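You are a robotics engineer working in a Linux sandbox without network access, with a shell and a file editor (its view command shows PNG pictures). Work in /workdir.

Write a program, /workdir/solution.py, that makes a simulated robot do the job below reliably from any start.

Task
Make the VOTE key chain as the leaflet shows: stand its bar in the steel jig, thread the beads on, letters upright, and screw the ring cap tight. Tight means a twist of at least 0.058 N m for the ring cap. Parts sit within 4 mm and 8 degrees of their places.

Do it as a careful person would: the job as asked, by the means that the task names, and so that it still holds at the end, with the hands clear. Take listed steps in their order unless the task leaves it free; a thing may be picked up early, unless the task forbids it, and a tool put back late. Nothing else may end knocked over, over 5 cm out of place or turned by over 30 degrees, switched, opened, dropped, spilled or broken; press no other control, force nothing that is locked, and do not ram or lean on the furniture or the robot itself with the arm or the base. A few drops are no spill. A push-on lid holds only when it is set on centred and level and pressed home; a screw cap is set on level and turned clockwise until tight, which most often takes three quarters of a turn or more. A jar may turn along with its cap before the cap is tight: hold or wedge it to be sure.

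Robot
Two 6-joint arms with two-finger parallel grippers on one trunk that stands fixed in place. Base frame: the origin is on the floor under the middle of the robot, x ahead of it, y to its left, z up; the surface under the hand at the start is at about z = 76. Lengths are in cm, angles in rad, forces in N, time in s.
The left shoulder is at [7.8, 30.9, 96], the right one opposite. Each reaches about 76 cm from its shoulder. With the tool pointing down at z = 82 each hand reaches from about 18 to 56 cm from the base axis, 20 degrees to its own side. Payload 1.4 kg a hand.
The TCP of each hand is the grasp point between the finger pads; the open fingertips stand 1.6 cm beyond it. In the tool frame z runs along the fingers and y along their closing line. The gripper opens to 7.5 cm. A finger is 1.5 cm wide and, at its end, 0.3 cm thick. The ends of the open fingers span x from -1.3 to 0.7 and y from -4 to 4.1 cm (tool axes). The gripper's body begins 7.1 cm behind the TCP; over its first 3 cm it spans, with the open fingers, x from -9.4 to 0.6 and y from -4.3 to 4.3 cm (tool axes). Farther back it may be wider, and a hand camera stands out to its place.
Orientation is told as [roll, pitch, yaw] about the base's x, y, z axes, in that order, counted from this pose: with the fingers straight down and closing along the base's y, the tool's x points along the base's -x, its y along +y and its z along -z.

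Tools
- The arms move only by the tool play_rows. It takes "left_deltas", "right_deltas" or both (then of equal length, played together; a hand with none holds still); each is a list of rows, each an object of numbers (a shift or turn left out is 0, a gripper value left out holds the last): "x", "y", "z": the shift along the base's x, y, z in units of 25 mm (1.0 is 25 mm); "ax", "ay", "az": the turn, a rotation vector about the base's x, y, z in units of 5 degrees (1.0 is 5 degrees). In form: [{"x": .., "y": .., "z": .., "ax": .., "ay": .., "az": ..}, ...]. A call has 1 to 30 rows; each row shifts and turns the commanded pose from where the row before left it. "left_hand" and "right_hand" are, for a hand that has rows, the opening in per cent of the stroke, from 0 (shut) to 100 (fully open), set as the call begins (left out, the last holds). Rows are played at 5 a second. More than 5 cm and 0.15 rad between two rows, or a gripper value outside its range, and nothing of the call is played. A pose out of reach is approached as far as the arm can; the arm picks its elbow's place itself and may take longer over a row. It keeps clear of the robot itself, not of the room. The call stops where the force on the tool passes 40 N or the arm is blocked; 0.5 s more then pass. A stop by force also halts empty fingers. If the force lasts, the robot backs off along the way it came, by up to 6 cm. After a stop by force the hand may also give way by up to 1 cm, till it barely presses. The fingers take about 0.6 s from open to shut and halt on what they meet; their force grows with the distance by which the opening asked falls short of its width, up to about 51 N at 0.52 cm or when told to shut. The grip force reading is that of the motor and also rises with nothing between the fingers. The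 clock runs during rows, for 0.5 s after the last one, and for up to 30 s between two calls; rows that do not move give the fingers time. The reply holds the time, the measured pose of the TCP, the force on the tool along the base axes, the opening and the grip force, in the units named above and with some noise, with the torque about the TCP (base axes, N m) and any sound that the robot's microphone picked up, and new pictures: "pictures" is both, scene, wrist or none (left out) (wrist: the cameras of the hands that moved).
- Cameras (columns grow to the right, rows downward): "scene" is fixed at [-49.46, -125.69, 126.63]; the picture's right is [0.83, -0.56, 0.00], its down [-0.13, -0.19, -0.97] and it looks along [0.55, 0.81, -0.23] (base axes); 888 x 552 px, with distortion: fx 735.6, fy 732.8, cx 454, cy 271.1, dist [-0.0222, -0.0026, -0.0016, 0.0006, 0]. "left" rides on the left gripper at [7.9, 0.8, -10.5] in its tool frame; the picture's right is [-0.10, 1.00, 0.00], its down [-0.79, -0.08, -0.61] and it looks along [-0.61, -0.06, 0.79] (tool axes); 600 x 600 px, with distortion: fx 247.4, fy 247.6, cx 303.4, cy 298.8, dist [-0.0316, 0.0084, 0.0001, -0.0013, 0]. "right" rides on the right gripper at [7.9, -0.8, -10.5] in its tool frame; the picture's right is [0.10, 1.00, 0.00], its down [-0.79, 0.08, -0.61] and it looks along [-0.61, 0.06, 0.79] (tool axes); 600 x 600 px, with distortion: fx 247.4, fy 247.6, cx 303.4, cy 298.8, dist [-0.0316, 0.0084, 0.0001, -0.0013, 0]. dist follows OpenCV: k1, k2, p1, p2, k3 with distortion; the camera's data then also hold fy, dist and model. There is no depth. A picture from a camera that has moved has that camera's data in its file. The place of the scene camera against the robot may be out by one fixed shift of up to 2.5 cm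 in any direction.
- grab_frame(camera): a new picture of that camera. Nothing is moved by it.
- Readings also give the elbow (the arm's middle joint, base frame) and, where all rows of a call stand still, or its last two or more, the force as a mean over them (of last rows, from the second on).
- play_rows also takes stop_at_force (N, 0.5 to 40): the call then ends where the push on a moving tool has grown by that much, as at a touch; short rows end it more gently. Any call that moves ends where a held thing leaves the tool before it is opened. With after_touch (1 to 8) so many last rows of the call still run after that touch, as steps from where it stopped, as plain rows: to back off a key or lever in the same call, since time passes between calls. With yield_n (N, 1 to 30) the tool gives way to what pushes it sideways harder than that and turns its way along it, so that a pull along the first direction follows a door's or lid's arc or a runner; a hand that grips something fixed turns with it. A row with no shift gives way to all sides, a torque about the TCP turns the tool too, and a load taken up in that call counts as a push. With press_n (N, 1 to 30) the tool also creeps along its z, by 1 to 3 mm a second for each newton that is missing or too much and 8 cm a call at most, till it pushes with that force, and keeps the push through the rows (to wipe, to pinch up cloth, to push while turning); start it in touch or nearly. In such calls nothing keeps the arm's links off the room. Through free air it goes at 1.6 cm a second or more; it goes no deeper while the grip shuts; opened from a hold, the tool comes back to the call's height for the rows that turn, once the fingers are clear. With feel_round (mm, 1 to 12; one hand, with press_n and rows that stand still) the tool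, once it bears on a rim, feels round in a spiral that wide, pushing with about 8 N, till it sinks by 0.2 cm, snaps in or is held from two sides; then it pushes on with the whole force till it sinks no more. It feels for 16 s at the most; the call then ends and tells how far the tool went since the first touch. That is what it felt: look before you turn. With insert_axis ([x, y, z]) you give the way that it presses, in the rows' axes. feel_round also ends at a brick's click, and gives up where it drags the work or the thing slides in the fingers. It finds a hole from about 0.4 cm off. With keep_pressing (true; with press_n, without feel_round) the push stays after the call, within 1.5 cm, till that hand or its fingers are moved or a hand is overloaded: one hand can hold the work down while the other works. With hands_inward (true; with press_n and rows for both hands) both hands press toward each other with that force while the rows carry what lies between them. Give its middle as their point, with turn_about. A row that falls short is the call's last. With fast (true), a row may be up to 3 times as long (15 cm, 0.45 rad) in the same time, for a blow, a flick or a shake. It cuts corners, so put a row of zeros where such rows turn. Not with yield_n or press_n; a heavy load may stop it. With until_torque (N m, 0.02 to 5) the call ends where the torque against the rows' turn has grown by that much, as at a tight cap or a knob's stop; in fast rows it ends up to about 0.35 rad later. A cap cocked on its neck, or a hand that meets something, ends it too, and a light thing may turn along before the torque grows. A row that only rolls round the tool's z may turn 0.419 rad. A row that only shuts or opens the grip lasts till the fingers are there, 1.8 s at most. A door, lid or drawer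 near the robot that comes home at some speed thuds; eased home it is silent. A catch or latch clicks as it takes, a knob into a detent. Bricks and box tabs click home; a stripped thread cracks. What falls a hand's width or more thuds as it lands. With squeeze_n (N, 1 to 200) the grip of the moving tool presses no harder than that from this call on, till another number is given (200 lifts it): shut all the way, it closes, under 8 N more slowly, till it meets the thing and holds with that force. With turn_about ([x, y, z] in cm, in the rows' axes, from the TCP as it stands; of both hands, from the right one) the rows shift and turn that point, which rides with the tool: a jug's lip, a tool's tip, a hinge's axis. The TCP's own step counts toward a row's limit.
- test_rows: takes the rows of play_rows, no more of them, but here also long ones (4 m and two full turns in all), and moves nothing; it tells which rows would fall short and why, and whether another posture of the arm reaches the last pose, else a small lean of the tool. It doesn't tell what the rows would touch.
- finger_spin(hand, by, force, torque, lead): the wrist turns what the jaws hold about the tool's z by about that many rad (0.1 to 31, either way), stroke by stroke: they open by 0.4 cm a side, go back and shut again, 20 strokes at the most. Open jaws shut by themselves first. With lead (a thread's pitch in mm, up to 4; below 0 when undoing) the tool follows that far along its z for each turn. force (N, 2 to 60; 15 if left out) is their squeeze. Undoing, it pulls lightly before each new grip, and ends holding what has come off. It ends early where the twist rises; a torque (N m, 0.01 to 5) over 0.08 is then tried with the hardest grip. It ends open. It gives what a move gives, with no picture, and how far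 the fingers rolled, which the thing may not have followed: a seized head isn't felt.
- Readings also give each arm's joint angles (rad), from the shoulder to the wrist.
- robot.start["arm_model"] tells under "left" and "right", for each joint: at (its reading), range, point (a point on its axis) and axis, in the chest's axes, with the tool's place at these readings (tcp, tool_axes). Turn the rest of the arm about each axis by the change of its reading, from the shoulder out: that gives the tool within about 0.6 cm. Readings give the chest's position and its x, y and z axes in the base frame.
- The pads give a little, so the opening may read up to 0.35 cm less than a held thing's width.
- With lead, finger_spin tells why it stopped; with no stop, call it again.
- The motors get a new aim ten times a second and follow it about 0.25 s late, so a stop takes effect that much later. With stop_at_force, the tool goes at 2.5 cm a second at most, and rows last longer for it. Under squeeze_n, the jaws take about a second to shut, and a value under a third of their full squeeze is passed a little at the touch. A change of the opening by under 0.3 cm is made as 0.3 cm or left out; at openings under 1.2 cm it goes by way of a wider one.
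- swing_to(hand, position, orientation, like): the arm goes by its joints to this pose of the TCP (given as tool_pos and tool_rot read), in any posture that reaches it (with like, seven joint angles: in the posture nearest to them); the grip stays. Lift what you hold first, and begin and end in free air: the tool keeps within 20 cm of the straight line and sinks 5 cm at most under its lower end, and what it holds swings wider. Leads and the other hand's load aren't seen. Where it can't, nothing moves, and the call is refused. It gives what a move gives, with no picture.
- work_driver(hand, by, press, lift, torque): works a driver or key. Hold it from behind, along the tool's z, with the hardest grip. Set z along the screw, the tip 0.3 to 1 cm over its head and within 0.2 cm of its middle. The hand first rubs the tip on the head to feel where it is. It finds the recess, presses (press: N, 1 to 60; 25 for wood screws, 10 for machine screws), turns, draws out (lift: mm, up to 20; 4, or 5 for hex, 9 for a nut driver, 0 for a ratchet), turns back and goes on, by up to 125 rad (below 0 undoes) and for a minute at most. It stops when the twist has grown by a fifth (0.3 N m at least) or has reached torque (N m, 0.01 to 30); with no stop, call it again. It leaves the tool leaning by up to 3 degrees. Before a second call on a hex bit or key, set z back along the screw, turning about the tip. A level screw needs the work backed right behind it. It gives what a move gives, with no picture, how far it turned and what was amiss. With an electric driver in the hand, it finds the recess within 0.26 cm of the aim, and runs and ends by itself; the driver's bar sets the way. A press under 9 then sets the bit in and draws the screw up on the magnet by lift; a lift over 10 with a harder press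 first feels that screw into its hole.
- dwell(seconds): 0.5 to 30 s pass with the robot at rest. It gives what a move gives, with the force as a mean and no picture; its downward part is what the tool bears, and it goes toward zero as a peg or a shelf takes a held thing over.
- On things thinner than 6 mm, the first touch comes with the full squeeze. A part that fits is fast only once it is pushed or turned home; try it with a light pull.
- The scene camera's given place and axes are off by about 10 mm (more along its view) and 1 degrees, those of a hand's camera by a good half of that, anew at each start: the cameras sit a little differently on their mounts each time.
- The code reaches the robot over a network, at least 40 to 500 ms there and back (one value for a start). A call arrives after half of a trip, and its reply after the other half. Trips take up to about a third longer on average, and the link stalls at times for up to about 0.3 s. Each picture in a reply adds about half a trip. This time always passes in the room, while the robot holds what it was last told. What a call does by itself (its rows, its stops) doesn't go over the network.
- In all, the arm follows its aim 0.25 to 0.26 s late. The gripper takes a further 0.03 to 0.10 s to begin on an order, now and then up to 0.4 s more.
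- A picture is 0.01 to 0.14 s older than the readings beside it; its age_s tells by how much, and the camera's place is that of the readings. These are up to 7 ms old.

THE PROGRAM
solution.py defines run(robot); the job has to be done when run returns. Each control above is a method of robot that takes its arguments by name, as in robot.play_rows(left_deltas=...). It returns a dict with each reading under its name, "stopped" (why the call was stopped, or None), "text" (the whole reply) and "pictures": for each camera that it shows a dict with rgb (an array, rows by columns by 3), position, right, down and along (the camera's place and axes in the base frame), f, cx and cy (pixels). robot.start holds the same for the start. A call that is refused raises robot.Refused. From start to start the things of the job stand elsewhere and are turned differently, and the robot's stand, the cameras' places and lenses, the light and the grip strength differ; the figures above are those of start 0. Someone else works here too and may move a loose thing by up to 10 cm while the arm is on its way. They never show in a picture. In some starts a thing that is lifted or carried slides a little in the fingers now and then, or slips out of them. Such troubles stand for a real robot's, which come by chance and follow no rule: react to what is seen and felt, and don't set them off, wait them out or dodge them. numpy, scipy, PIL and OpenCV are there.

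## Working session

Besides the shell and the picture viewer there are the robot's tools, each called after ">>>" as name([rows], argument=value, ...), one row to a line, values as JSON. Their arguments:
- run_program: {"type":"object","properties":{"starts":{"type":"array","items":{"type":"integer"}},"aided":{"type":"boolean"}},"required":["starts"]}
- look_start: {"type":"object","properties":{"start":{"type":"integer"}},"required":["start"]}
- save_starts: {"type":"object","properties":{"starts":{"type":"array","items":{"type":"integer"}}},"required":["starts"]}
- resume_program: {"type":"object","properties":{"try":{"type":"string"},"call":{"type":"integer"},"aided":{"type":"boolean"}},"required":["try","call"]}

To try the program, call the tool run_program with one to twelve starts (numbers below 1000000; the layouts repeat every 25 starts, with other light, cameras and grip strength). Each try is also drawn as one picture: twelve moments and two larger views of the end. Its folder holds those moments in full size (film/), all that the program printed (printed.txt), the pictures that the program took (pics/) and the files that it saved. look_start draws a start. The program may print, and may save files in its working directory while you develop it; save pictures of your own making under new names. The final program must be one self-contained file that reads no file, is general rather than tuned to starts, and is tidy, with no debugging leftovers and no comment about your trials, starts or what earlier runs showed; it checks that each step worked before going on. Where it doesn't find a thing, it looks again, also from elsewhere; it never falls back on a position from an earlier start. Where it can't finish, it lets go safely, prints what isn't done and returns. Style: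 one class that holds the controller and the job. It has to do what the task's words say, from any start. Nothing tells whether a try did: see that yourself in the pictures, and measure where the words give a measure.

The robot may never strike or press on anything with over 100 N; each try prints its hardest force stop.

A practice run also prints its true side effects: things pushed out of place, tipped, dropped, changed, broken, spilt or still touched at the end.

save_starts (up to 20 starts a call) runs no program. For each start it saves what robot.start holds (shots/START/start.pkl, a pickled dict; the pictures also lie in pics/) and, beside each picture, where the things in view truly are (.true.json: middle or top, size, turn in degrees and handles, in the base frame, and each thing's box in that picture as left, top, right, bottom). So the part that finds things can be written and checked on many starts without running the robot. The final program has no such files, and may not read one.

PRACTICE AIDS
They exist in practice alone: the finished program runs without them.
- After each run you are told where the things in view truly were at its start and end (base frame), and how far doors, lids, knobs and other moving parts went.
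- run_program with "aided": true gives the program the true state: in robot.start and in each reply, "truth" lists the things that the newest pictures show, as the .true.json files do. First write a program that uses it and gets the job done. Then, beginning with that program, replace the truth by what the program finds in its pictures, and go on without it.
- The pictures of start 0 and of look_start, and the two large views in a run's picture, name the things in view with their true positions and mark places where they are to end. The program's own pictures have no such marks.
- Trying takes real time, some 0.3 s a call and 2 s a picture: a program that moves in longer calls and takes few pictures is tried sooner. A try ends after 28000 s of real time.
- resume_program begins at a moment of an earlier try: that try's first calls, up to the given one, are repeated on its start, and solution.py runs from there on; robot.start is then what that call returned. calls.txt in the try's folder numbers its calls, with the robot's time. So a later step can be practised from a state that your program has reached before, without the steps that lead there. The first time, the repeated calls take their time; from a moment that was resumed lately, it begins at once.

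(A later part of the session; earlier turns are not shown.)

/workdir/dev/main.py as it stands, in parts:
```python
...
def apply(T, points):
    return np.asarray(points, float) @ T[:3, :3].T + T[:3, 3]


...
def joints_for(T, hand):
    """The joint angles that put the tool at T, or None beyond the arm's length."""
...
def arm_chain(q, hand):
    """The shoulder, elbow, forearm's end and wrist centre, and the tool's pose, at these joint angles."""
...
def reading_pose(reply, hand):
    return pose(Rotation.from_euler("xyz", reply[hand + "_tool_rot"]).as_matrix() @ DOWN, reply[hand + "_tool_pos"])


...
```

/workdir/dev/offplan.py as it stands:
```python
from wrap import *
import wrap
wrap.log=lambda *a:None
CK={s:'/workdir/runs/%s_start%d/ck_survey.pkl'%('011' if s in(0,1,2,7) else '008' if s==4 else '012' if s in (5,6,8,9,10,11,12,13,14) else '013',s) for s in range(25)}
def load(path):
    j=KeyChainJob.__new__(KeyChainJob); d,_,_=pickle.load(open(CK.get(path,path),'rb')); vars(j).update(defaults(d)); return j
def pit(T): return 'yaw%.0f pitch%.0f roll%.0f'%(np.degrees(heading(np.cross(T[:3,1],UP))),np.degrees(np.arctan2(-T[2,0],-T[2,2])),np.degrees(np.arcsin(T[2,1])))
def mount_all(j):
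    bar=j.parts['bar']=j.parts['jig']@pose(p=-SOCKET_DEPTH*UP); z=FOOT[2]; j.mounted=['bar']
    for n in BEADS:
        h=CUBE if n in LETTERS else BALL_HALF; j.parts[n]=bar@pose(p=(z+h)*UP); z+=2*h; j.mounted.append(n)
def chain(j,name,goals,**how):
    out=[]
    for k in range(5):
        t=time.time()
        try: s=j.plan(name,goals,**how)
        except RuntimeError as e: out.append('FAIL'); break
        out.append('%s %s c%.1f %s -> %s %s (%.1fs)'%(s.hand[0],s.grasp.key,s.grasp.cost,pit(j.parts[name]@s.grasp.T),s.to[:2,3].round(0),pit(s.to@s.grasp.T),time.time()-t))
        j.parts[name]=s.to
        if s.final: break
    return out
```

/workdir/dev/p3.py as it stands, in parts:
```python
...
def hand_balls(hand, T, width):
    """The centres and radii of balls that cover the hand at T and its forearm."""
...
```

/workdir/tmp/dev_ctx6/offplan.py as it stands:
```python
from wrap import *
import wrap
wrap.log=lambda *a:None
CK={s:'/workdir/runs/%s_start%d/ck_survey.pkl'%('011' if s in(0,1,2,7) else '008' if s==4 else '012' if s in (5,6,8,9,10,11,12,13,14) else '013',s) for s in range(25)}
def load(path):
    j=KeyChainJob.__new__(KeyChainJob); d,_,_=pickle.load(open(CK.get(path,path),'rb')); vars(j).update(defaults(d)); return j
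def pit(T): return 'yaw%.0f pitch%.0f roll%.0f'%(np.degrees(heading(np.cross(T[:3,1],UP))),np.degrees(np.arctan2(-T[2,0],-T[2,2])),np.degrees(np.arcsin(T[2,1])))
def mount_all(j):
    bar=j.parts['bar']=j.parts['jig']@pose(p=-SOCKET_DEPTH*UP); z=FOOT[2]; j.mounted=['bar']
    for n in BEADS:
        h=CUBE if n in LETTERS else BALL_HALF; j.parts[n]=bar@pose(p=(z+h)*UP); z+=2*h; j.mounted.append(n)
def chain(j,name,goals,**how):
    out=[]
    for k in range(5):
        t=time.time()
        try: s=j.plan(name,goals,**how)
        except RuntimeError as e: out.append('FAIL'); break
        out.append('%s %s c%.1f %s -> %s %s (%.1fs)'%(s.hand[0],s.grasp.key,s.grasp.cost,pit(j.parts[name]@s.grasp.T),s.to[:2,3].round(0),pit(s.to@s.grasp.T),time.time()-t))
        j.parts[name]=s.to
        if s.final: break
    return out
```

>>> run_program(starts=[53,62,66,70], aided=true)

```text
start 53: the program ran to its end; ended at 346 s after 174 calls; force stops 0; side effects: none; picture: runs/038_start53/film.png
truly, at the start (base frame, cm): beading jig middle [45.4, -5.5, 77.1], turned 37.0 degrees; key chain bar middle [48.6, 6.2, 83.2], turned -90.0 degrees; round bead middle [53.4, 21.2, 76.8], turned -164.0 degrees; gold e bead middle [39.6, 25.3, 76.8], turned -43.0 degrees; red t bead middle [43.4, 25.8, 77.6], turned -85.0 degrees; silver o bead middle [48.6, 25.8, 77.6], turned -76.0 degrees; blue v bead middle [43.5, 8.8, 77.6], turned 104.0 degrees; round bead middle [45.0, 20.1, 77.5], turned -60.0 degrees; ring cap middle [39.6, 15.5, 76.5], turned -173.0 degrees; bead board middle [46.0, 16.0, 77.0], turned -90.0 degrees; key chain leaflet middle [61.0, 5.0, 90.5], turned -90.0 degrees; kitchen scale tare button middle [65.9, 36.5, 77.9], slid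 to -0.0 (shut 0.0, open 0.2)
truly, at the end (base frame, cm): beading jig middle [45.4, -5.5, 77.1], turned 37.0 degrees; key chain bar middle [45.4, -5.5, 83.2], turned -143.0 degrees; round bead middle [53.4, 21.2, 76.8], turned -164.0 degrees; gold e bead middle [39.6, 25.3, 76.8], turned -43.0 degrees; red t bead middle [43.4, 25.8, 77.6], turned -85.0 degrees; silver o bead middle [48.6, 25.8, 77.6], turned -76.0 degrees; blue v bead middle [43.5, 8.8, 77.6], turned 104.0 degrees; round bead middle [45.0, 20.1, 77.5], turned -60.0 degrees; ring cap middle [39.6, 15.5, 76.5], turned -172.0 degrees; silver key clip middle [45.5, -66.1, 76.2], turned -90.0 degrees; bead board middle [46.0, 16.0, 77.0], turned -90.0 degrees; stir stick middle [48.4, 68.2, 76.1], turned -94.0 degrees; brass key clip middle [44.5, -70.6, 76.2], turned -90.0 degrees; stir stick middle [51.6, 69.0, 76.1], turned -89.0 degrees; kitchen scale tare button middle [65.9, 36.5, 77.9], slid to -0.0 (shut 0.0, open 0.2); stir stick middle [54.8, 68.2, 76.1], turned -92.0 degrees
truly, parts that move: kitchen scale tare button slides from 0 (shut) to 2 (open) mm: -0 at the start, -0 to -0 on the way, -0 at the end; letter mould left edge turns from 0 (shut) to 80 (open) degrees: 0 at the start, 0 to 0 on the way, 0 at the end; charm mould right edge turns from 0 (shut) to 80 (open) degrees: -0 at the start, -0 to -0 on the way, -0 at the end; letter mould right edge turns from 0 (shut) to 80 (open) degrees: 0 at the start, 0 to 0 on the way, 0 at the end
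DROP bar [44.99, -5.14, 87.8]
Trouble: a move was cut short: the held thing left the tool.
mounted 1 tight False
calls 172 t 346 cpu 132

start 62: the program ran to its end; ended at 1095 s after 460 calls; force stops 0; side effects: kc bar is still touched; picture: runs/038_start62/film.png
truly, at the start (base frame, cm): beading jig middle [45.2, -28.7, 77.1], turned 100.0 degrees; key chain bar middle [48.6, -13.8, 83.2], turned -90.0 degrees; round bead middle [47.9, -6.0, 77.5], turned -104.0 degrees; gold e bead middle [39.2, -15.8, 76.8], turned -62.0 degrees; red t bead middle [40.8, 9.8, 76.8], turned -148.0 degrees; silver o bead middle [49.4, 8.3, 77.6], turned 157.0 degrees; blue v bead middle [43.4, -0.6, 77.6], turned -96.0 degrees; round bead middle [39.5, -7.8, 76.7], turned -179.0 degrees; ring cap middle [45.3, -12.2, 77.3], turned -62.0 degrees; stir stick middle [48.4, 48.2, 76.1], turned -94.0 degrees; stir stick middle [51.6, 49.0, 76.1], turned -89.0 degrees; bead board middle [46.0, -4.0, 77.0], turned -90.0 degrees; key chain leaflet middle [60.6, -15.5, 90.5], turned -90.0 degrees; stir stick middle [54.8, 48.2, 76.1], turned -92.0 degrees; stir stick middle [58.0, 49.0, 76.1], turned -87.0 degrees
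truly, at the end (base frame, cm): beading jig middle [46.0, -28.5, 77.1], turned 92.0 degrees; key chain bar middle [29.5, -42.4, 96.9], turned -47.0 degrees; round bead middle [47.9, -6.0, 77.5], turned -104.0 degrees; gold e bead middle [39.2, -15.8, 76.8], turned -62.0 degrees; red t bead middle [40.8, 9.8, 76.8], turned -148.0 degrees; silver o bead middle [49.4, 8.3, 77.6], turned 158.0 degrees; blue v bead middle [43.4, -0.6, 77.6], turned -96.0 degrees; round bead middle [39.5, -7.8, 76.7], turned -179.0 degrees; ring cap middle [45.3, -10.3, 77.3], turned -138.0 degrees; stir stick middle [48.4, 48.2, 76.1], turned -94.0 degrees; stir stick middle [51.6, 49.0, 76.1], turned -89.0 degrees; stir stick middle [54.8, 48.2, 76.1], turned -92.0 degrees; stir stick middle [58.0, 49.0, 76.1], turned -87.0 degrees; key chain leaflet middle [60.6, -15.5, 90.5], turned -90.0 degrees; mixing cup middle [70.0, 40.0, 80.3], turned -90.0 degrees
truly, parts that move: charm mould left edge turns from 0 (shut) to 80 (open) degrees: 0 at the start, 0 to 0 on the way, 0 at the end; kitchen scale tare button slides from 0 (shut) to 2 (open) mm: -0 at the start, -0 to -0 on the way, -0 at the end; charm mould right edge turns from 0 (shut) to 80 (open) degrees: -0 at the start, -0 to -0 on the way, -0 at the end; letter mould left edge turns from 0 (shut) to 80 (open) degrees: 0 at the start, 0 to 0 on the way, 0 at the end
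DROP bar [45.01, -28.58, 86.45]
Trouble: a move was cut short: the held thing left the tool.
Trouble: a move was cut short: out of reach.
Trouble: no way to take the bar.
Trouble: the jig is no longer where it was.
Trouble: no way to take the bar.
Trouble: a move was cut short: stopped in row 3 (right hand): the held thing left the tool; the commanded pose is now the measured one.
Trouble: the jig is no longer where it was.
Trouble: no way to take the bar.
mounted 0 tight False
calls 458 t 1095 cpu 673

start 66: the program ran to its end; ended at 1280 s after 584 calls; force stops 0; side effects: none; picture: runs/038_start66/film.png
truly, at the start (base frame, cm): beading jig middle [45.9, -17.9, 77.1], turned -61.0 degrees; key chain bar middle [48.6, -3.8, 83.2], turned -90.0 degrees; round bead middle [40.9, 19.5, 76.7], turned -114.0 degrees; gold e bead middle [40.4, -7.6, 76.8], turned -157.0 degrees; red t bead middle [43.4, 15.8, 77.6], turned -85.0 degrees; silver o bead middle [47.6, 12.8, 77.6], turned 36.0 degrees; blue v bead middle [40.2, 6.2, 77.3], turned 58.0 degrees; round bead middle [41.1, 1.2, 77.5], turned -50.0 degrees; ring cap middle [50.8, 1.5, 77.0], turned -57.0 degrees; bead board middle [46.0, 6.0, 77.0], turned -90.0 degrees; key chain leaflet middle [61.0, -5.0, 90.5], turned -90.0 degrees; kitchen scale tare button middle [65.9, 26.5, 77.9], slid to -0.0 (shut 0.0, open 0.2)
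truly, at the end (base frame, cm): beading jig middle [45.9, -17.9, 77.1], turned -61.0 degrees; round bead middle [40.9, 19.5, 76.7], turned -114.0 degrees; gold e bead middle [40.4, -7.6, 76.8], turned -157.0 degrees; red t bead middle [43.4, 15.8, 77.6], turned -85.0 degrees; silver o bead middle [47.6, 12.8, 77.6], turned 36.0 degrees; blue v bead middle [40.2, 6.3, 77.3], turned 60.0 degrees; round bead middle [41.1, 1.2, 77.5], turned -50.0 degrees; ring cap middle [50.8, 1.5, 77.0], turned -57.0 degrees; kitchen scale tare button middle [65.9, 26.5, 77.9], slid to -0.0 (shut 0.0, open 0.2); silver key clip middle [45.5, -76.1, 76.2], turned -90.0 degrees; coaster mould middle [70.0, -43.5, 76.8], turned -90.0 degrees; bead board middle [46.0, 6.1, 77.0], turned -90.0 degrees
truly, parts that move: kitchen scale tare button slides from 0 (shut) to 2 (open) mm: -0 at the start, -0 to -0 on the way, -0 at the end; charm mould right edge turns from 0 (shut) to 80 (open) degrees: -0 at the start, -0 to -0 on the way, -0 at the end; letter mould left edge turns from 0 (shut) to 80 (open) degrees: 0 at the start, 0 to 0 on the way, 0 at the end; letter mould right edge turns from 0 (shut) to 80 (open) degrees: 0 at the start, 0 to 0 on the way, 0 at the end; charm mould left edge turns from 0 (shut) to 80 (open) degrees: 0 at the start, 0 to 0 on the way, 0 at the end
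DROP bar [45.67, -15.63, 88.62]
Trouble: a move was cut short: the held thing left the tool.
Trouble: the bar is not to be found.
Trouble: the bar is not to be found.
Trouble: the bar is not to be found.
Trouble: the bar is not to be found.
mounted 0 tight False
calls 582 t 1280 cpu 351

start 70: the program ran to its end; ended at 1269 s after 532 calls; force stops 0; side effects: none; picture: runs/038_start70/film.png
truly, at the start (base frame, cm): beading jig middle [48.0, -23.3, 77.1], turned 52.0 degrees; key chain bar middle [48.6, -8.8, 83.2], turned -90.0 degrees; round bead middle [45.0, -6.9, 77.5], turned -97.0 degrees; gold e bead middle [52.5, 14.4, 76.8], turned 24.0 degrees; red t bead middle [40.6, 14.7, 76.8], turned -56.0 degrees; silver o bead middle [38.6, -6.0, 76.8], turned -106.0 degrees; blue v bead middle [39.7, 10.4, 76.8], turned -2.0 degrees; round bead middle [43.4, -2.0, 77.5], turned -90.0 degrees; ring cap middle [39.4, -0.4, 76.8], turned -74.0 degrees; bead board middle [46.0, 1.0, 77.0], turned -90.0 degrees; key chain leaflet middle [61.0, -10.0, 90.5], turned -90.0 degrees; kitchen scale tare button middle [65.9, 21.5, 77.9], slid to -0.0 (shut 0.0, open 0.2)
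truly, at the end (base frame, cm): beading jig middle [48.0, -23.3, 77.1], turned 52.0 degrees; key chain bar middle [48.0, -23.3, 83.2], turned -37.0 degrees; round bead middle [45.0, -6.9, 77.5], turned -97.0 degrees; gold e bead middle [52.5, 14.4, 76.8], turned 24.0 degrees; red t bead middle [40.6, 14.7, 76.8], turned -56.0 degrees; silver o bead middle [38.6, -6.0, 76.8], turned -106.0 degrees; blue v bead middle [39.7, 10.4, 76.8], turned -2.0 degrees; round bead middle [43.4, -2.0, 77.5], turned -90.0 degrees; ring cap middle [39.3, -0.4, 76.8], turned -74.0 degrees; stir stick middle [48.4, 53.2, 76.1], turned -94.0 degrees; stir stick middle [51.6, 54.0, 76.1], turned -89.0 degrees; stir stick middle [54.8, 53.2, 76.1], turned -92.0 degrees; stir stick middle [58.0, 54.0, 76.1], turned -87.0 degrees; key chain leaflet middle [61.0, -10.0, 90.5], turned -90.0 degrees; coaster mould middle [70.0, -48.5, 76.8], turned -90.0 degrees; mixing cup middle [70.0, 45.0, 80.3], turned -90.0 degrees
truly, parts that move: kitchen scale tare button slides from 0 (shut) to 2 (open) mm: -0 at the start, -0 to -0 on the way, -0 at the end; charm mould right edge turns from 0 (shut) to 80 (open) degrees: -0 at the start, -0 to -0 on the way, -0 at the end; letter mould left edge turns from 0 (shut) to 80 (open) degrees: 0 at the start, 0 to 0 on the way, 0 at the end; charm mould left edge turns from 0 (shut) to 80 (open) degrees: 0 at the start, 0 to 0 on the way, 0 at the end
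DROP bar [47.92, -23.03, 88.51]
Trouble: a move was cut short: the held thing left the tool.
Trouble: the bar is not to be seen in its place.
Trouble: a move was cut short: out of reach.
Trouble: a move was cut short: out of reach.
mounted 1 tight False
calls 530 t 1269 cpu 360
```

```bash
cd /workdir; for r in 62 70 66; do echo == $r; grep -a -E '!!|= plan|ERR mm|kind=bar|set_aside|put_down|= take' runs/038_start$r/log.txt | cut -c1-215 | tail -n +4 | head -28; done
```

```text
== 62
  65  125.4 c 93.6       = plan {key=(right,(shaft,28,1)) grasp={key=(shaft,28,1) opening=2.00 cost=0.00} to=[[ 46.26 -28.25  76.8 ] z[-0.  0.  1.]] final=True}
  75  170.7 c 94.7      !! DROP bar [45.01, -28.58, 86.45]
  76  176.1 c 94.7    !! RuntimeError('a move was cut short: the held thing left the tool') @ stand_bar>feed>travel>try_travel>move
 147  295.6 c131.6  ERR mm bar [0 1 1] jig [ 0 -1  0] first round [0 0 0] last round [0 0 1] cap [-1  0  1] E [0 0 1] T [0 0 0] V [0 0 1] O [0 0 1]
 147  295.6 c133.7       = plan {key=(right,(shaft,28,1)) grasp={key=(shaft,28,1) opening=2.00 cost=0.00} to=[[ 46.27 -28.34  76.8 ] z[0. 0. 1.]] final=True}
 149  341.7 c145.1    !! RuntimeError('a move was cut short: out of reach') @ stand_bar>feed>post_observer>move
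 220  468.2 c187.0  ERR mm bar [0 1 1] jig [ 0 -1  0] first round [0 0 0] last round [0 0 1] cap [0 0 1] E [0 0 1] T [0 1 0] V [0 0 1] O [0 0 0]
 220  468.2 c187.0  set_aside right
 220  468.2 c208.1    !! RuntimeError('no way to take the bar') @ set_aside>plan
 220  468.2 c213.4       = plan {key=(right,(shaft,28,1)) grasp={key=(shaft,28,1) opening=2.00 cost=0.00} to=[[ 46.58 -28.27  76.8 ] z[-0.  0.  1.]] final=True}
 223  532.1 c307.8    !! RuntimeError('the jig is no longer where it was') @ stand_bar>feed>sight_load
 294  653.0 c352.1  ERR mm bar [  0 -11 -16] jig [ 0 -1  0] first round [0 0 0] last round [0 1 1] cap [0 0 1] E [0 0 1] T [0 1 0] V [0 0 1] O [0 1 0]
 294  653.0 c352.1  set_aside right
 294  653.0 c383.0    !! RuntimeError('no way to take the bar') @ set_aside>plan
 294  653.0 c388.2       = plan {key=(right,(shaft,28,1)) grasp={key=(shaft,28,1) opening=2.00 cost=0.00} to=[[ 46.58 -28.28  76.8 ] z[-0.  0.  1.]] final=True}
 306  733.4 c481.3    !! RuntimeError('a move was cut short: stopped in row 3 (right hand): the held thing left the tool; the commanded pose is now the measured one') @ stand_bar>feed>slide>move
 377  852.7 c543.1         = recognise {kind=bar place=[ 47.34 -13.13  77.6 ] score=0.14}
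 377  852.7 c543.4       = identify ({kind=bar place=[ 47.34 -13.13  77.6 ] score=0.14})
 377  852.7 c546.1     = look_for ({kind=bar place=[ 47.34 -13.13  77.6 ] score=0.14})
 433  985.3 c568.2         = recognise {kind=bar place=[ 47.34 -13.19  77.6 ] score=0.33}
 433  985.3 c568.3       = identify ({kind=bar place=[ 47.34 -13.19  77.6 ] score=0.33})
 439 1003.9 c573.2         = recognise {kind=bar place=[ 47.34 -13.19  77.6 ] score=0.30}
 439 1003.9 c573.2       = identify ({kind=bar place=[ 47.34 -13.19  77.6 ] score=0.30})
 439 1003.9 c573.2     = look_for ({kind=bar place=[ 47.34 -13.19  77.6 ] score=0.33},{kind=bar place=[ 47.34 -13.19  77.6 ] score=0.30})
 439 1003.9 c573.2  ERR mm jig [0 0 0] first round [0 0 0] last round [0 0 0] cap [0 0 1] E [0 0 1] T [0 0 0] V [0 0 0] O [0 0 0] bar [0 1 1]
 439 1003.9 c575.3       = plan {key=(right,(shaft,16,1)) grasp={key=(shaft,16,1) opening=2.00 cost=0.00} to=[[ 47.16 -28.03  76.8 ] z[ 0. -0.  1.]] final=True}
 456 1063.5 c648.2    !! RuntimeError('the jig is no longer where it was') @ stand_bar>feed>sight_load
 457 1066.4 c648.3    set_aside right
== 70
  64  129.6 c 77.8       = plan {key=(right,(shaft,28,5)) grasp={key=(shaft,28,5) opening=2.00 cost=0.00} to=[[ 46.08 -24.36  76.8 ] z[ 0. -0.  1.]] final=True}
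  74  176.5 c 78.9      !! DROP bar [47.92, -23.03, 88.51]
  75  184.0 c 78.9    !! RuntimeError('a move was cut short: the held thing left the tool') @ stand_bar>feed>travel>try_travel>move
 146  310.9 c116.9  ERR mm bar [  3 -16 -23] jig [0 0 0] first round [0 0 0] last round [0 0 0] E [0 0 0] O [1 0 1] V [0 0 1] cap [ 1 -1  1] T [0 1 0]
 146  310.9 c119.1       = plan {key=(right,(shaft,28,5)) grasp={key=(shaft,28,5) opening=2.00 cost=0.00} to=[[ 46.04 -24.45  76.8 ] z[ 0. -0.  1.]] final=True}
 189  427.1 c139.2    !! RuntimeError('the bar is not to be seen in its place') @ stand_bar>leave
 272  588.6 c189.7         = recognise {kind=bar place=[ 47.05 -23.42  79.  ] score=0.38}
 272  588.6 c189.7       = identify ({kind=bar place=[ 47.05 -23.42  79.  ] score=0.38})
 278  626.4 c196.9         = recognise {kind=bar place=[ 47.05 -23.42  79.  ] score=0.46}
 278  626.4 c196.9     = look_for ({kind=bar place=[ 47.05 -23.42  79.  ] score=0.38})
 278  626.4 c196.9  ERR mm jig [ 0 -1  0] first round [0 0 0] last round [0 0 0] E [0 1 0] O [1 0 1] V [0 0 1] cap [1 0 1] T [0 1 1] bar [ 0  0 -2]
 278  626.4 c206.2       = plan {key=(right,(shaft,36,5)) grasp={key=(shaft,36,5) opening=2.00 cost=0.00} to=[[42. 23. 76.] z[ 0. -0.  1.]] final=False}
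 288  654.7 c206.9      put_down right [[42. 23. 76.] z[ 0. -0.  1.]]
 302  692.6 c215.7         = recognise {kind=bar place=[41.78 22.88 77.13] score=0.44}
 302  692.6 c218.1       = plan {key=(right,(shaft,31,4)) grasp={key=(shaft,31,4) opening=2.00 cost=0.00} to=[[ 46.04 -24.51  76.8 ] z[-0.  0.  1.]] final=True}
 321  759.3 c234.5    !! RuntimeError('a move was cut short: out of reach') @ stand_bar>feed>post_observer>move
 392  895.4 c274.1  ERR mm bar [0 1 1] jig [0 0 0] first round [0 0 0] last round [0 0 0] E [0 0 0] O [1 0 1] V [0 0 0] cap [ 1 -1  1] T [0 1 0]
 392  895.4 c274.1  set_aside right
 392  895.4 c276.3     = plan {key=(right,(shaft,31,4)) grasp={key=(shaft,31,4) opening=2.00 cost=0.00} to=[[46. 19. 76.] z[-0. -0.  1.]] final=True}
 392  895.4 c276.3    put_down right [[46. 19. 76.] z[-0. -0.  1.]]
 405  955.5 c285.6     = recognise {kind=bar place=[45.73 18.91 77.06] score=0.45}
 405  955.5 c288.2       = plan {key=(right,(shaft,30,4)) grasp={key=(shaft,30,4) opening=2.00 cost=0.00} to=[[ 46.07 -24.43  76.8 ] z[ 0. -0.  1.]] final=True}
 419 1013.2 c302.1    !! RuntimeError('a move was cut short: out of reach') @ stand_bar>feed>post_observer>move
 490 1145.1 c337.7  ERR mm bar [ -2  -1 -14] jig [0 0 0] first round [0 0 1] last round [0 0 0] E [0 0 0] O [1 0 1] V [0 0 0] cap [1 0 1] T [0 1 0]
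 490 1145.1 c337.7  set_aside right
 490 1145.1 c340.2     = plan {key=(right,(shaft,30,4)) grasp={key=(shaft,30,4) opening=2.00 cost=0.00} to=[[42. 22. 76.] z[ 0. -0.  1.]] final=True}
 490 1145.1 c340.2    put_down right [[42. 22. 76.] z[ 0. -0.  1.]]
 503 1200.5 c350.5     = recognise {kind=bar place=[41.94 22.11 77.08] score=0.46}
== 66
  64  127.2 c 75.9       = plan {key=(right,(shaft,28,2)) grasp={key=(shaft,28,2) opening=2.00 cost=0.00} to=[[ 44.7  -18.31  76.8 ] z[ 0. -0.  1.]] final=True}
  74  174.0 c 77.0      !! DROP bar [45.67, -15.63, 88.62]
  75  180.4 c 77.0    !! RuntimeError('a move was cut short: the held thing left the tool') @ stand_bar>feed>travel>try_travel>move
 201  440.8 c143.8  ERR mm jig [ 0 -1  0] first round [0 0 0] last round [0 1 1] cap [0 0 0] V [0 0 0] E [ 0 -1  1] T [0 1 1] O [0 1 0]
 201  440.8 c143.8    !! RuntimeError('the bar is not to be found') @ stand_bar>fetch
 328  713.5 c214.3         = recognise {kind=bar place=[47.6  -4.16 77.6 ] score=0.18}
 328  713.5 c214.3       = identify ({kind=bar place=[47.6  -4.16 77.6 ] score=0.18})
 328  713.5 c214.3     = look_for ({kind=bar place=[47.6  -4.16 77.6 ] score=0.18})
 328  713.5 c214.3  ERR mm jig [ 0 -1  0] first round [0 0 0] last round [0 1 1] cap [0 0 0] V [0 0 0] E [0 0 1] T [0 1 0] O [0 1 0]
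 328  713.5 c214.3    !! RuntimeError('the bar is not to be found') @ stand_bar>fetch
 454  984.2 c290.2         = recognise {kind=bar place=[47.6  -3.94 77.6 ] score=0.15}
 454  984.2 c290.2       = identify ({kind=bar place=[47.6  -3.94 77.6 ] score=0.15})
 454  984.2 c290.2     = look_for ({kind=bar place=[47.6  -3.94 77.6 ] score=0.15})
 454  984.2 c290.2  ERR mm jig [ 0 -1  0] first round [0 0 0] last round [0 1 1] cap [0 0 0] V [0 0 0] E [0 0 1] T [0 1 1] O [0 1 0]
 454  984.2 c290.2    !! RuntimeError('the bar is not to be found') @ stand_bar>fetch
 580 1267.9 c350.1  ERR mm jig [0 0 0] first round [0 0 0] last round [0 1 1] cap [1 0 0] V [ 0 -1  0] E [ 0 -1  0] T [0 1 1] O [0 1 1]
 580 1267.9 c350.1    !! RuntimeError('the bar is not to be found') @ stand_bar>fetch
```

View /workdir/runs/038_start66/film.png

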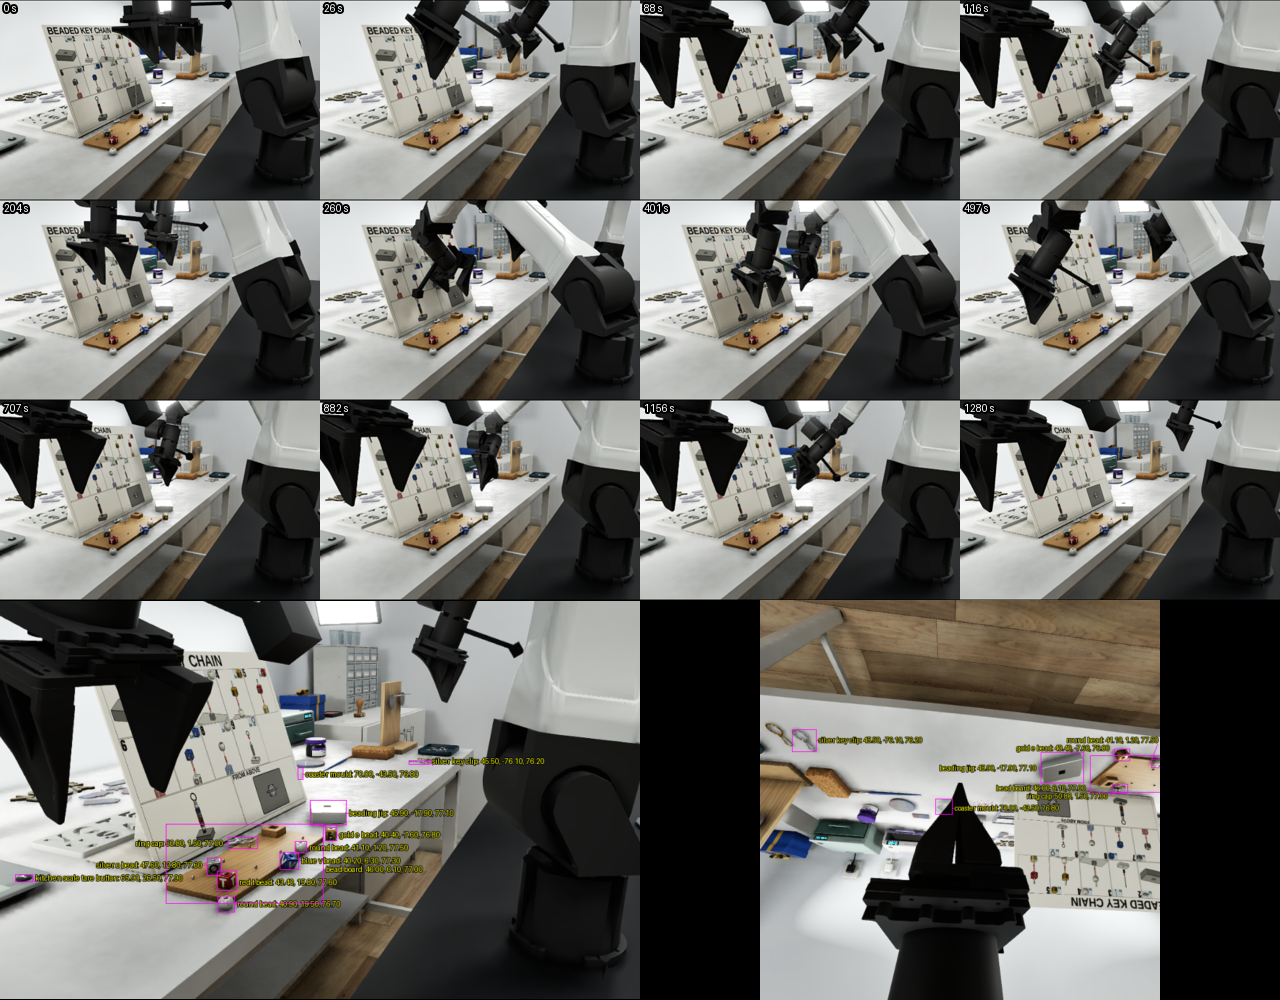

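```bash
cd /workdir; sed -n '/^ 147 .*CHECKPOINT/,/^ 150 /p' runs/038_start62/log.txt | cut -c1-260 | head -14;  sed -n '/^ 220 .*CHECKPOINT/,/^ 224 /p' runs/038_start62/log.txt | cut -c1-260 | head -24; grep -a -B4 -A1 '!! .*out of reach' runs/038_start70/log.txt | cut -c1-260; grep -E '^ *(148|149|150) ' runs/038_start62/calls.txt | cut -c1-300
```

```text
 147  295.6 c131.6  CHECKPOINT survey0_147 call 147
 147  295.6 c131.6  stand_bar
 147  295.6 c131.6    fetch bar list4 80.20
 147  295.6 c131.6      plan bar list4 80.20 set
 147  295.6 c133.7       = plan {key=(right,(shaft,28,1)) grasp={key=(shaft,28,1) opening=2.00 cost=0.00} to=[[ 46.27 -28.34  76.8 ] z[0. 0. 1.]] final=True}
 147  295.6 c133.7     = fetch (right,[[ 46.27 -28.34  76.8 ] z[0. 0. 1.]])
 147  295.6 c133.7    feed right [[ 46.27 -28.34  78.2 ] z[0. 0. 1.]] [[ 46.27 -28.34  76.8 ] z[0. 0. 1.]] {} 1.40 0.90 0.07
 148  324.9 c133.9      > play r 24  p [ 43.08 -28.68  86.78] tr [24 -1  2] F [-8.2 -1.7 -0.6] M [ 0.03  0.3  -0.01] w 0.29 32.4  
 148  324.9 c133.9      post_observer right [ 46.27 -28.34  79.2 ] ([[ 46.18 -28.18  85.46] z[ 0.21 -0.45 -0.87]],[[ 46.18 -28.18  87.46] z[ 0.21 -0.45 -0.87]],[[ 46.18 -28.18  84.06] z[ 0.21 -0.45 -0.87]])
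 149  341.7 c145.1        > play l 30  p [ 28.44 -15.72  92.6 ] tr [  9 -88 -23] F [ 0.6 -5.2  1.4] M [0.06 0.   0.03] w 7.5 0.1  
 149  341.7 c145.1    !! RuntimeError('a move was cut short: out of reach') @ stand_bar>feed>post_observer>move
 149  341.7 c145.1  recover
 149  341.7 c145.1  survey
 149  341.7 c145.1    scan
 220  468.2 c187.0  CHECKPOINT survey0_220 call 220
 220  468.2 c187.0  set_aside right
 220  468.2 c187.0    plan bar list162 81.00 set
 220  468.2 c208.1    !! RuntimeError('no way to take the bar') @ set_aside>plan
 220  468.2 c208.1  stand_bar
 220  468.2 c208.1    fetch bar list4 80.20
 220  468.2 c208.1      plan bar list4 80.20 set
 220  468.2 c213.4       = plan {key=(right,(shaft,28,1)) grasp={key=(shaft,28,1) opening=2.00 cost=0.00} to=[[ 46.58 -28.27  76.8 ] z[-0.  0.  1.]] final=True}
 220  468.2 c213.4     = fetch (right,[[ 46.58 -28.27  76.8 ] z[-0.  0.  1.]])
 220  468.2 c213.4    feed right [[ 46.58 -28.27  78.2 ] z[-0.  0.  1.]] [[ 46.58 -28.27  76.8 ] z[-0.  0.  1.]] {} 1.40 0.90 0.07
 221  500.4 c213.6      > play r 7  p [ 47.21 -29.56  88.43] tr [-14   8 -15] F [-2.1 -0.3 17.3] M [ 0.    0.01 -0.02] w 0.29 31.4  
 221  500.4 c213.6      post_observer right [ 46.58 -28.27  79.2 ] ([[ 46.49 -28.1   85.46] z[ 0.2  -0.46 -0.87]],[[ 46.49 -28.1   87.46] z[ 0.2  -0.46 -0.87]],[[ 46.49 -28.1   84.06] z[ 0.2  -0.46 -0.87]])
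 221  500.4 c307.6        park left
 221  500.4 c307.6       = post_observer False
 222  532.1 c307.6      > play r 5  p [ 47.35 -30.12  87.69] tr [-15  14 -20] F [-0.1 -0.4 25. ] M [ 0.12  0.09 -0.03] w 0.32 32.4  
 222  532.1 c307.6      sight_load right {} False
 222  532.1 c307.6        see_load right
 223  532.1 c307.7          >snap right
 223  532.1 c307.8          fit ov5 bar_model(0.0,) r s=0.24 turn 0.0 shift [ 0.49  0.48 -0.63] rda [ 0.68 -0.64  0.03]
 223  532.1 c307.8         = see_load {hand=right}
 223  532.1 c307.8           truth bar[ 47.3 -29.6  84.6] y-176.0 t3 err[-1.9 -5.2 27.5] dyaw3 tilt7 | 
 223  532.1 c307.8        fit ov6 jig_model r s=0.31 turn 0.0 shift [-6.61  1.87 -3.75] rda [-4.88 -6.12  0.  ]
 223  532.1 c307.8    !! RuntimeError('the jig is no longer where it was') @ stand_bar>feed>sight_load
 223  532.1 c307.8  recover
 319  737.9 c220.5      > play r 30  p [ 47.84 -21.92  91.98] tr [  1  -3 -42] F [-2.8 -2.7 -1.1] M [ 0.05 -0.01  0.05] w 0.29 32.0  
 320  739.2 c220.5      > play r 3  p [ 47.92 -22.06  88.08] tr [ 0 -1 -3] F [-1.1  0.4  1.9] M [ 0.05  0.06 -0.01] w 0.29 32.2  
 320  739.2 c220.5      post_observer right [ 46.04 -24.51  79.2 ] ([[ 45.99 -24.22  85.36] z[ 0.28 -0.74 -0.61]],[[ 45.99 -24.22  87.36] z[ 0.28 -0.74 -0.61]],[[ 45.99 -24.22  83.96] z[ 0.28 -0.74 -0.61]])
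 321  759.3 c234.5        > play l 29  p [ 30.98 -16.79  88.09] tr [ -1 -50  27] F [-0.4  6.1 -0.1] M [ 0.04  0.05 -0.04] w 7.49 0.0  
 321  759.3 c234.5    !! RuntimeError('a move was cut short: out of reach') @ stand_bar>feed>post_observer>move
 321  759.3 c234.5  recover
--
 417  988.5 c289.4    feed right [[ 46.07 -24.43  78.2 ] z[ 0. -0.  1.]] [[ 46.07 -24.43  76.8 ] z[ 0. -0.  1.]] {} 1.40 0.90 0.07
 418  995.4 c289.8      > play r 25  p [ 47.86 -21.59  87.91] tr [ 2 -4 -1] F [-0.5 -0.9 -1. ] M [0.08 0.02 0.06] w 0.29 32.8  
 418  995.4 c289.8      post_observer right [ 46.07 -24.43  79.2 ] ([[ 45.98 -24.11  85.23] z[ 0.25 -0.66 -0.71]],[[ 45.98 -24.11  87.23] z[ 0.25 -0.66 -0.71]],[[ 45.98 -24.11  83.83] z[ 0.25 -0.66 -0.71]])
 419 1013.2 c302.1        > play l 28  p [ 33.37 -11.63  94.11] tr [ -25 -101  -33] F [-0.1  5.5  0. ] M [ 0.04 -0.02  0.  ] w 7.49 0.1  
 419 1013.2 c302.1    !! RuntimeError('a move was cut short: out of reach') @ stand_bar>feed>post_observer>move
 419 1013.2 c302.1  recover
148 295.6 s play_rows
149 295.7 s grab_frame
150 324.9 s play_rows
```

```bash
cd /workdir; sed -n '148,156p' runs/038_start62/calls.txt; ls runs/038_start62 | head -30; cat > solution.py <<'E'
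def run(robot):
    print(robot.start['text'][:1800])
E
grep -n '759\.\|739\.' runs/038_start70/calls.txt
```

```text
148 295.6 s play_rows
149 295.7 s grab_frame
150 324.9 s play_rows
151 341.7 s play_rows
152 346.6 s play_rows
153 346.7 s grab_frame
154 351.5 s play_rows
155 351.6 s grab_frame
156 354.5 s play_rows
calls.txt
ck_survey0_147.pkl
ck_survey0_220.pkl
ck_survey0_294.pkl
ck_survey0_439.pkl
ck_survey0_65.pkl
film
film.png
log.txt
ov001.jpg
ov002.jpg
ov003.jpg
ov004.jpg
ov005.jpg
ov006.jpg
ov007.jpg
ov008.jpg
ov009.jpg
ov010.jpg
ov011.jpg
ov012.jpg
ov013.jpg
ov014.jpg
ov015.jpg
ov016.jpg
ov017.jpg
ov018.jpg
ov019.jpg
ov020.jpg
ov021.jpg
322:322 739.2 s play_rows
323:323 759.3 s play_rows
```

>>> resume_program(try="038_start62", call=151, aided=true)

```text
start 62: the program ran to its end; ended at 342 s after 0 calls; force stops 0; side effects: kc bar is still touched; picture: runs/039_start62/film.png
truly, at the start (base frame, cm): beading jig middle [45.2, -28.7, 77.1], turned 100.0 degrees; key chain bar middle [48.6, -13.8, 83.2], turned -90.0 degrees; round bead middle [47.9, -6.0, 77.5], turned -104.0 degrees; gold e bead middle [39.2, -15.8, 76.8], turned -62.0 degrees; red t bead middle [40.8, 9.8, 76.8], turned -148.0 degrees; silver o bead middle [49.4, 8.3, 77.6], turned 157.0 degrees; blue v bead middle [43.4, -0.6, 77.6], turned -96.0 degrees; round bead middle [39.5, -7.8, 76.7], turned -179.0 degrees; ring cap middle [45.3, -12.2, 77.3], turned -62.0 degrees; stir stick middle [48.4, 48.2, 76.1], turned -94.0 degrees; stir stick middle [51.6, 49.0, 76.1], turned -89.0 degrees; bead board middle [46.0, -4.0, 77.0], turned -90.0 degrees; key chain leaflet middle [60.6, -15.5, 90.5], turned -90.0 degrees; stir stick middle [54.8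, 48.2, 76.1], turned -92.0 degrees; stir stick middle [58.0, 49.0, 76.1], turned -87.0 degrees
truly, at the end (base frame, cm): beading jig middle [45.2, -28.7, 77.1], turned 100.0 degrees; key chain bar middle [42.1, -28.7, 82.7], turned -167.0 degrees; round bead middle [47.9, -6.0, 77.5], turned -104.0 degrees; gold e bead middle [39.2, -15.8, 76.8], turned -62.0 degrees; red t bead middle [40.8, 9.8, 76.8], turned -148.0 degrees; silver o bead middle [49.4, 8.3, 77.6], turned 157.0 degrees; blue v bead middle [43.4, -0.6, 77.6], turned -96.0 degrees; round bead middle [39.5, -7.8, 76.7], turned -179.0 degrees; ring cap middle [45.3, -12.2, 77.3], turned -62.0 degrees; key chain leaflet middle [60.6, -15.5, 90.5], turned -90.0 degrees; bead board middle [46.0, -4.0, 77.0], turned -90.0 degrees; charm mould middle [74.5, -28.0, 76.4], turned -90.0 degrees; charm mould right edge middle [74.5, -34.3, 76.2], turned to -0.0 degrees (shut 0.0, open 80.0); charm mould left edge middle [74.5, -21.8, 76.2], turned to 0.0 degrees (shut 0.0, open 80.0); white resin blank middle [77.3, -31.8, 76.5], turned -90.0 degrees; round flag charm middle [77.2, -23.8, 76.5], turned -90.0 degrees
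truly, parts that move: charm mould left edge turns from 0 (shut) to 80 (open) degrees: 0 at the start, 0 to 0 on the way, 0 at the end; charm mould right edge turns from 0 (shut) to 80 (open) degrees: -0 at the start, -0 to -0 on the way, -0 at the end; letter mould left edge turns from 0 (shut) to 80 (open) degrees: 0 at the start, 0 to 0 on the way, 0 at the end; letter mould right edge turns from 0 (shut) to 80 (open) degrees: 0 at the start, 0 to 0 on the way, 0 at the end
time_s: 341.7
left_tool_pos: [28.45, -15.72, 92.62]
left_tool_rot: [0.444, -0.801, -0.661]
left_wrist_force: [0.2, -5.1, 0.3]
left_ft_torque: [0.03, 0.02, -0.02]
left_width: 7.5
left_finger_force: 0.1
left_joint angles: [1.319, 0.761, 0.0, 1.129, 0.871, 2.398, 0.681]
left_elbow: [11.01, 10.4, 115.11]
left hand out of reach, approached as far as the arm can: row 24 (row 24: the arm would meet the other arm; short by 2.6 cm and 0.105 rad)
right_tool_pos: [43.08, -28.77, 86.82]
right_tool_rot: [-0.138, -0.487, -1.103]
right_wrist_force: [-5.5, -1.3, 0.1]
right_ft_torque: [0.03, 0.32, -0.02]
right_width: 0.29
right_finger_force: 32.3
right_joint angles: [0.15, 0.473, 0.0, 1.688, 0.965, 2.075, 1.285]
right_elbow: [19.92, -27.9, 119.5]
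left joints allow a turn about the tool's z of: [0.0, -1.396]
chest position: [-0.0, 0.01, 96.01]
chest axes: [[1.0, 0.0, 0.0001], [0.0, 1.0, 0.0], [-0.0001, 0.0, 1.0]]
```

```bash
cd /workdir; cat > tmp/arms.py <<'E'
from offplan import *
r=dict(left_tool_pos=[28.45,-15.72,92.62],left_tool_rot=[0.444,-0.801,-0.661],right_tool_pos=[43.08,-28.77,86.82],right_tool_rot=[-0.138,-0.487,-1.103])
B={}
for h,w in (('left',7.5),('right',0.3)):
    T=reading_pose(r,h); B[h]=hand_balls(h,T,w); print(h,arm_chain(joints_for(T,h),h)[0],len(B[h][1]))
D=distance.cdist(B['left'][0],B['right'][0])-B['left'][1][:,None]-B['right'][1]
for n in range(len(B['right'][1])-24,len(B['right'][1])):
    i=D[:,n].argmin(); print(n-len(B['right'][1]),B['right'][0][n],B['right'][1][n],'gap %.1f'%D[i,n],'left ball',i-len(B['left'][1]),apply(inv(reading_pose(r,'left')),B['left'][0][i]),B['left'][1][i])
i,n=np.unravel_index(D.argmin(),D.shape); print(D.min(),apply(inv(reading_pose(r,'left')),B['left'][0][i]),apply(inv(reading_pose(r,'right')),B['right'][0][n]))
E
./py tmp/arms.py; grep -a -A2 'post_observer right' runs/030_start12/log.txt | cut -c1-220 | head -24
```

```text
left [[  6.5   28.06  96.  ]
 [ 11.04  10.38 115.07]
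 [ 17.3  -13.98 113.12]
 [ 17.98 -16.63 106.25]] 1059
right [[  7.98 -29.7   96.  ]
 [ 19.86 -27.9  119.5 ]
 [ 43.29 -24.36 110.84]
 [ 43.41 -24.34 103.45]] 1059
-24 [ 45.5  -22.35  94.31] 1.0 gap 16.3 left ball -1059 [-0.45 -3.75  1.6 ] 0.0
-23 [ 43.84 -26.77  98.95] 3.6 gap 13.4 left ball -285 [-9.4  -3.75 -6.2 ] 0.0
-22 [ 43.67 -25.82 100.7 ] 3.6 gap 12.8 left ball -147 [-8.8  -2.53 -7.1 ] 1.0
-21 [ 43.5  -24.87 102.45] 3.6 gap 12.2 left ball -145 [-8.8  -1.27 -7.1 ] 1.0
-20 [ 41.36 -23.61  96.98] 0.9 gap 13.5 left ball -843 [-1.95 -3.75 -0.5 ] 0.0
-19 [ 40.96 -22.82  96.52] 0.9 gap 12.8 left ball -883 [-1.74 -3.75 -0.2 ] 0.0
-18 [ 40.56 -22.03  96.05] 0.9 gap 12.2 left ball -919 [-1.53 -3.75  0.1 ] 0.0
-17 [ 40.16 -21.24  95.58] 0.9 gap 11.5 left ball -955 [-1.3  -3.75  0.4 ] 0.0
-16 [ 39.76 -20.45  95.11] 0.9 gap 10.9 left ball -987 [-1.07 -3.75  0.7 ] 0.0
-15 [ 39.37 -19.67  94.64] 0.9 gap 10.1 left ball -1058 [-0.45  3.75  1.6 ] 0.0
-14 [ 38.97 -18.88  94.18] 0.9 gap 9.2 left ball -1058 [-0.45  3.75  1.6 ] 0.0
-13 [ 38.09 -17.3   92.66] 2.4 gap 6.0 left ball -1058 [-0.45  3.75  1.6 ] 0.0
-12 [ 19.86 -27.9  119.5 ] 4.0 gap 4.7 left ball -1 [ -9.86  -4.41 -16.63] 3.1
-11 [ 23.77 -27.31 118.06] 4.0 gap 3.9 left ball -1 [ -9.86  -4.41 -16.63] 3.1
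-10 [ 27.67 -26.72 116.62] 4.0 gap 4.7 left ball -1 [ -9.86  -4.41 -16.63] 3.1
-9 [ 31.58 -26.13 115.17] 4.0 gap 6.8 left ball -1 [ -9.86  -4.41 -16.63] 3.1
-8 [ 35.48 -25.54 113.73] 4.0 gap 9.4 left ball -143 [-8.8  0.  -7.1] 1.0
-7 [ 39.38 -24.95 112.29] 4.0 gap 10.7 left ball -141 [-8.8   1.27 -7.1 ] 1.0
-6 [ 43.29 -24.36 110.84] 4.0 gap 12.9 left ball -139 [-8.8   2.53 -7.1 ] 1.0
-5 [ 43.29 -24.36 110.84] 4.8 gap 12.1 left ball -139 [-8.8   2.53 -7.1 ] 1.0
-4 [ 43.35 -24.35 107.14] 4.8 gap 11.0 left ball -141 [-8.8   1.27 -7.1 ] 1.0
-3 [ 43.41 -24.34 103.45] 4.8 gap 10.7 left ball -143 [-8.8  0.  -7.1] 1.0
-2 [ 46.87 -23.82 103.5 ] 3.1 gap 15.5 left ball -141 [-8.8   1.27 -7.1 ] 1.0
-1 [ 50.33 -23.3  103.56] 3.1 gap 18.5 left ball -284 [-9.4   3.75 -6.2 ] 0.0
3.934244631309843 [ -9.86  -4.41 -16.63] [ -5.78 -20.87 -29.7 ]
  77  191.0 c103.1      post_observer right [ 46.35 -28.25  79.2 ] ([[ 46.14 -28.26  85.41] z[ 0.45  0.22 -0.87]],[[ 46.14 -28.26  87.41] z[ 0.45  0.22 -0.87]],[[ 46.14 -28.26  84.01] z[ 0.45  0.22 -0.87]])
  78  197.6 c103.6        > play l 26  p [ 48.25 -11.27  89.98] tr [-1 -2  1] F [-4.5  3.  -0.1] M [ 0.06 -0.01  0.04] w 7.5 0.2  
  79  199.3 c103.6      > play r 5  p [ 44.98 -28.82  85.58] tr [ 0  2 -2] F [0.2 0.7 1.4] M [-0.02  0.12 -0.04] w 0.29 28.4  
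--
 106  270.5 c141.4      post_observer right [ 46.35 -28.25  90.6 ] ([[ 45.57 -28.55  91.13] z[ 0.7   0.37 -0.61]],[[ 45.57 -28.55  93.13] z[ 0.7   0.37 -0.61]],[[ 45.57 -28.55  80.98] z[ 0.7   0.37 -0.61]])
 107  277.6 c142.0        > play l 29  p [ 43.85 -18.44  99.15] tr [2 0 2] F [-3.8  2.8 -0.1] M [ 0.02 -0.01  0.05] w 7.5 0.1  
 108  279.4 c142.0      > play r 5  p [ 44.75 -28.64  90.92] tr [ 0 -2 -2] F [-0.6 -0.1  1.7] M [0.03 0.06 0.06] w 1.62 28.5  
--
 152  365.1 c153.8      post_observer right [ 46.35 -28.25  90.6 ] ([[ 45.37 -28.4   91.06] z[ 0.9   0.2  -0.38]],[[ 45.37 -28.4   93.06] z[ 0.9   0.2  -0.38]],[[ 45.37 -28.4   82.31] z[ 0.9   0.2  -0.38]])
 153  372.1 c154.2        > play l 29  p [ 43.94 -18.15  99.22] tr [ 1 -3  1] F [-3.6  4.3 -0.7] M [0.08 0.   0.04] w 7.5 0.1  
 154  373.9 c154.2      > play r 5  p [ 44.72 -28.76  90.43] tr [2 0 0] F [-0.8 -0.2  1.4] M [-0.02  0.05 -0.01] w 1.66 29.5  
--
 181  422.9 c158.5      post_observer right [ 46.35 -28.25  90.6 ] ([[ 45.85 -28.33  91.24] z[ 0.59  0.13 -0.79]],[[ 45.85 -28.33  93.24] z[ 0.59  0.13 -0.79]],[[ 45.85 -28.33  84.19] z[ 0.59  0.13 -0.79]])
 182  429.8 c158.9        > play l 29  p [ 44.66 -18.53  99.62] tr [-6  1 -3] F [-4.9  4.8 -0.9] M [ 0.01 -0.04  0.01] w 7.5 0.1  
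 183  431.6 c158.9      > play r 5  p [ 44.84 -28.66  91.33] tr [ 1  0 -2] F [-0.6 -0.3  0.7] M [-0.02  0.07 -0.04] w 1.66 29.6  
--
 210  477.1 c162.0      post_observer right [ 46.35 -28.25  90.6 ] ([[ 45.71 -28.31  91.24] z[ 0.59  0.13 -0.79]],[[ 45.71 -28.31  93.24] z[ 0.59  0.13 -0.79]],[[ 45.71 -28.31  85.89] z[ 0.59  0.13 -0.79]])
 211  484.3 c162.6        > play l 29  p [ 43.83 -18.13  99.43] tr [ 2 -3 -1] F [-4.3  3.8 -1.2] M [0.04 0.02 0.  ] w 7.5 0.1  
 212  486.1 c162.6      > play r 5  p [ 44.7  -28.59  91.33] tr [ 1 -1 -2] F [ 0.1 -0.1  2.7] M [ 0.01  0.06 -0.01] w 1.65 29.5  
--
 235  525.9 c165.5      post_observer right [ 46.35 -28.25  90.6 ] ([[ 46.13 -28.22  91.61] z[ 0.37  0.08 -0.92]],[[ 46.13 -28.22  93.61] z[ 0.37  0.08 -0.92]],[[ 46.13 -28.22  87.96] z[ 0.37  0.08 -0.92]])
 236  532.9 c165.9        > play l 29  p [ 43.85 -18.5   99.16] tr [2 0 2] F [-5.1  3.8 -1. ] M [0.05 0.06 0.01] w 7.5 0.0  
 237  534.4 c165.9      > play r 4  p [ 44.94 -28.74  92.37] tr [ 1  1 -2] F [2.8 0.3 0.8] M [-0.02  0.05 -0.03] w 1.65 28.9  
--
```

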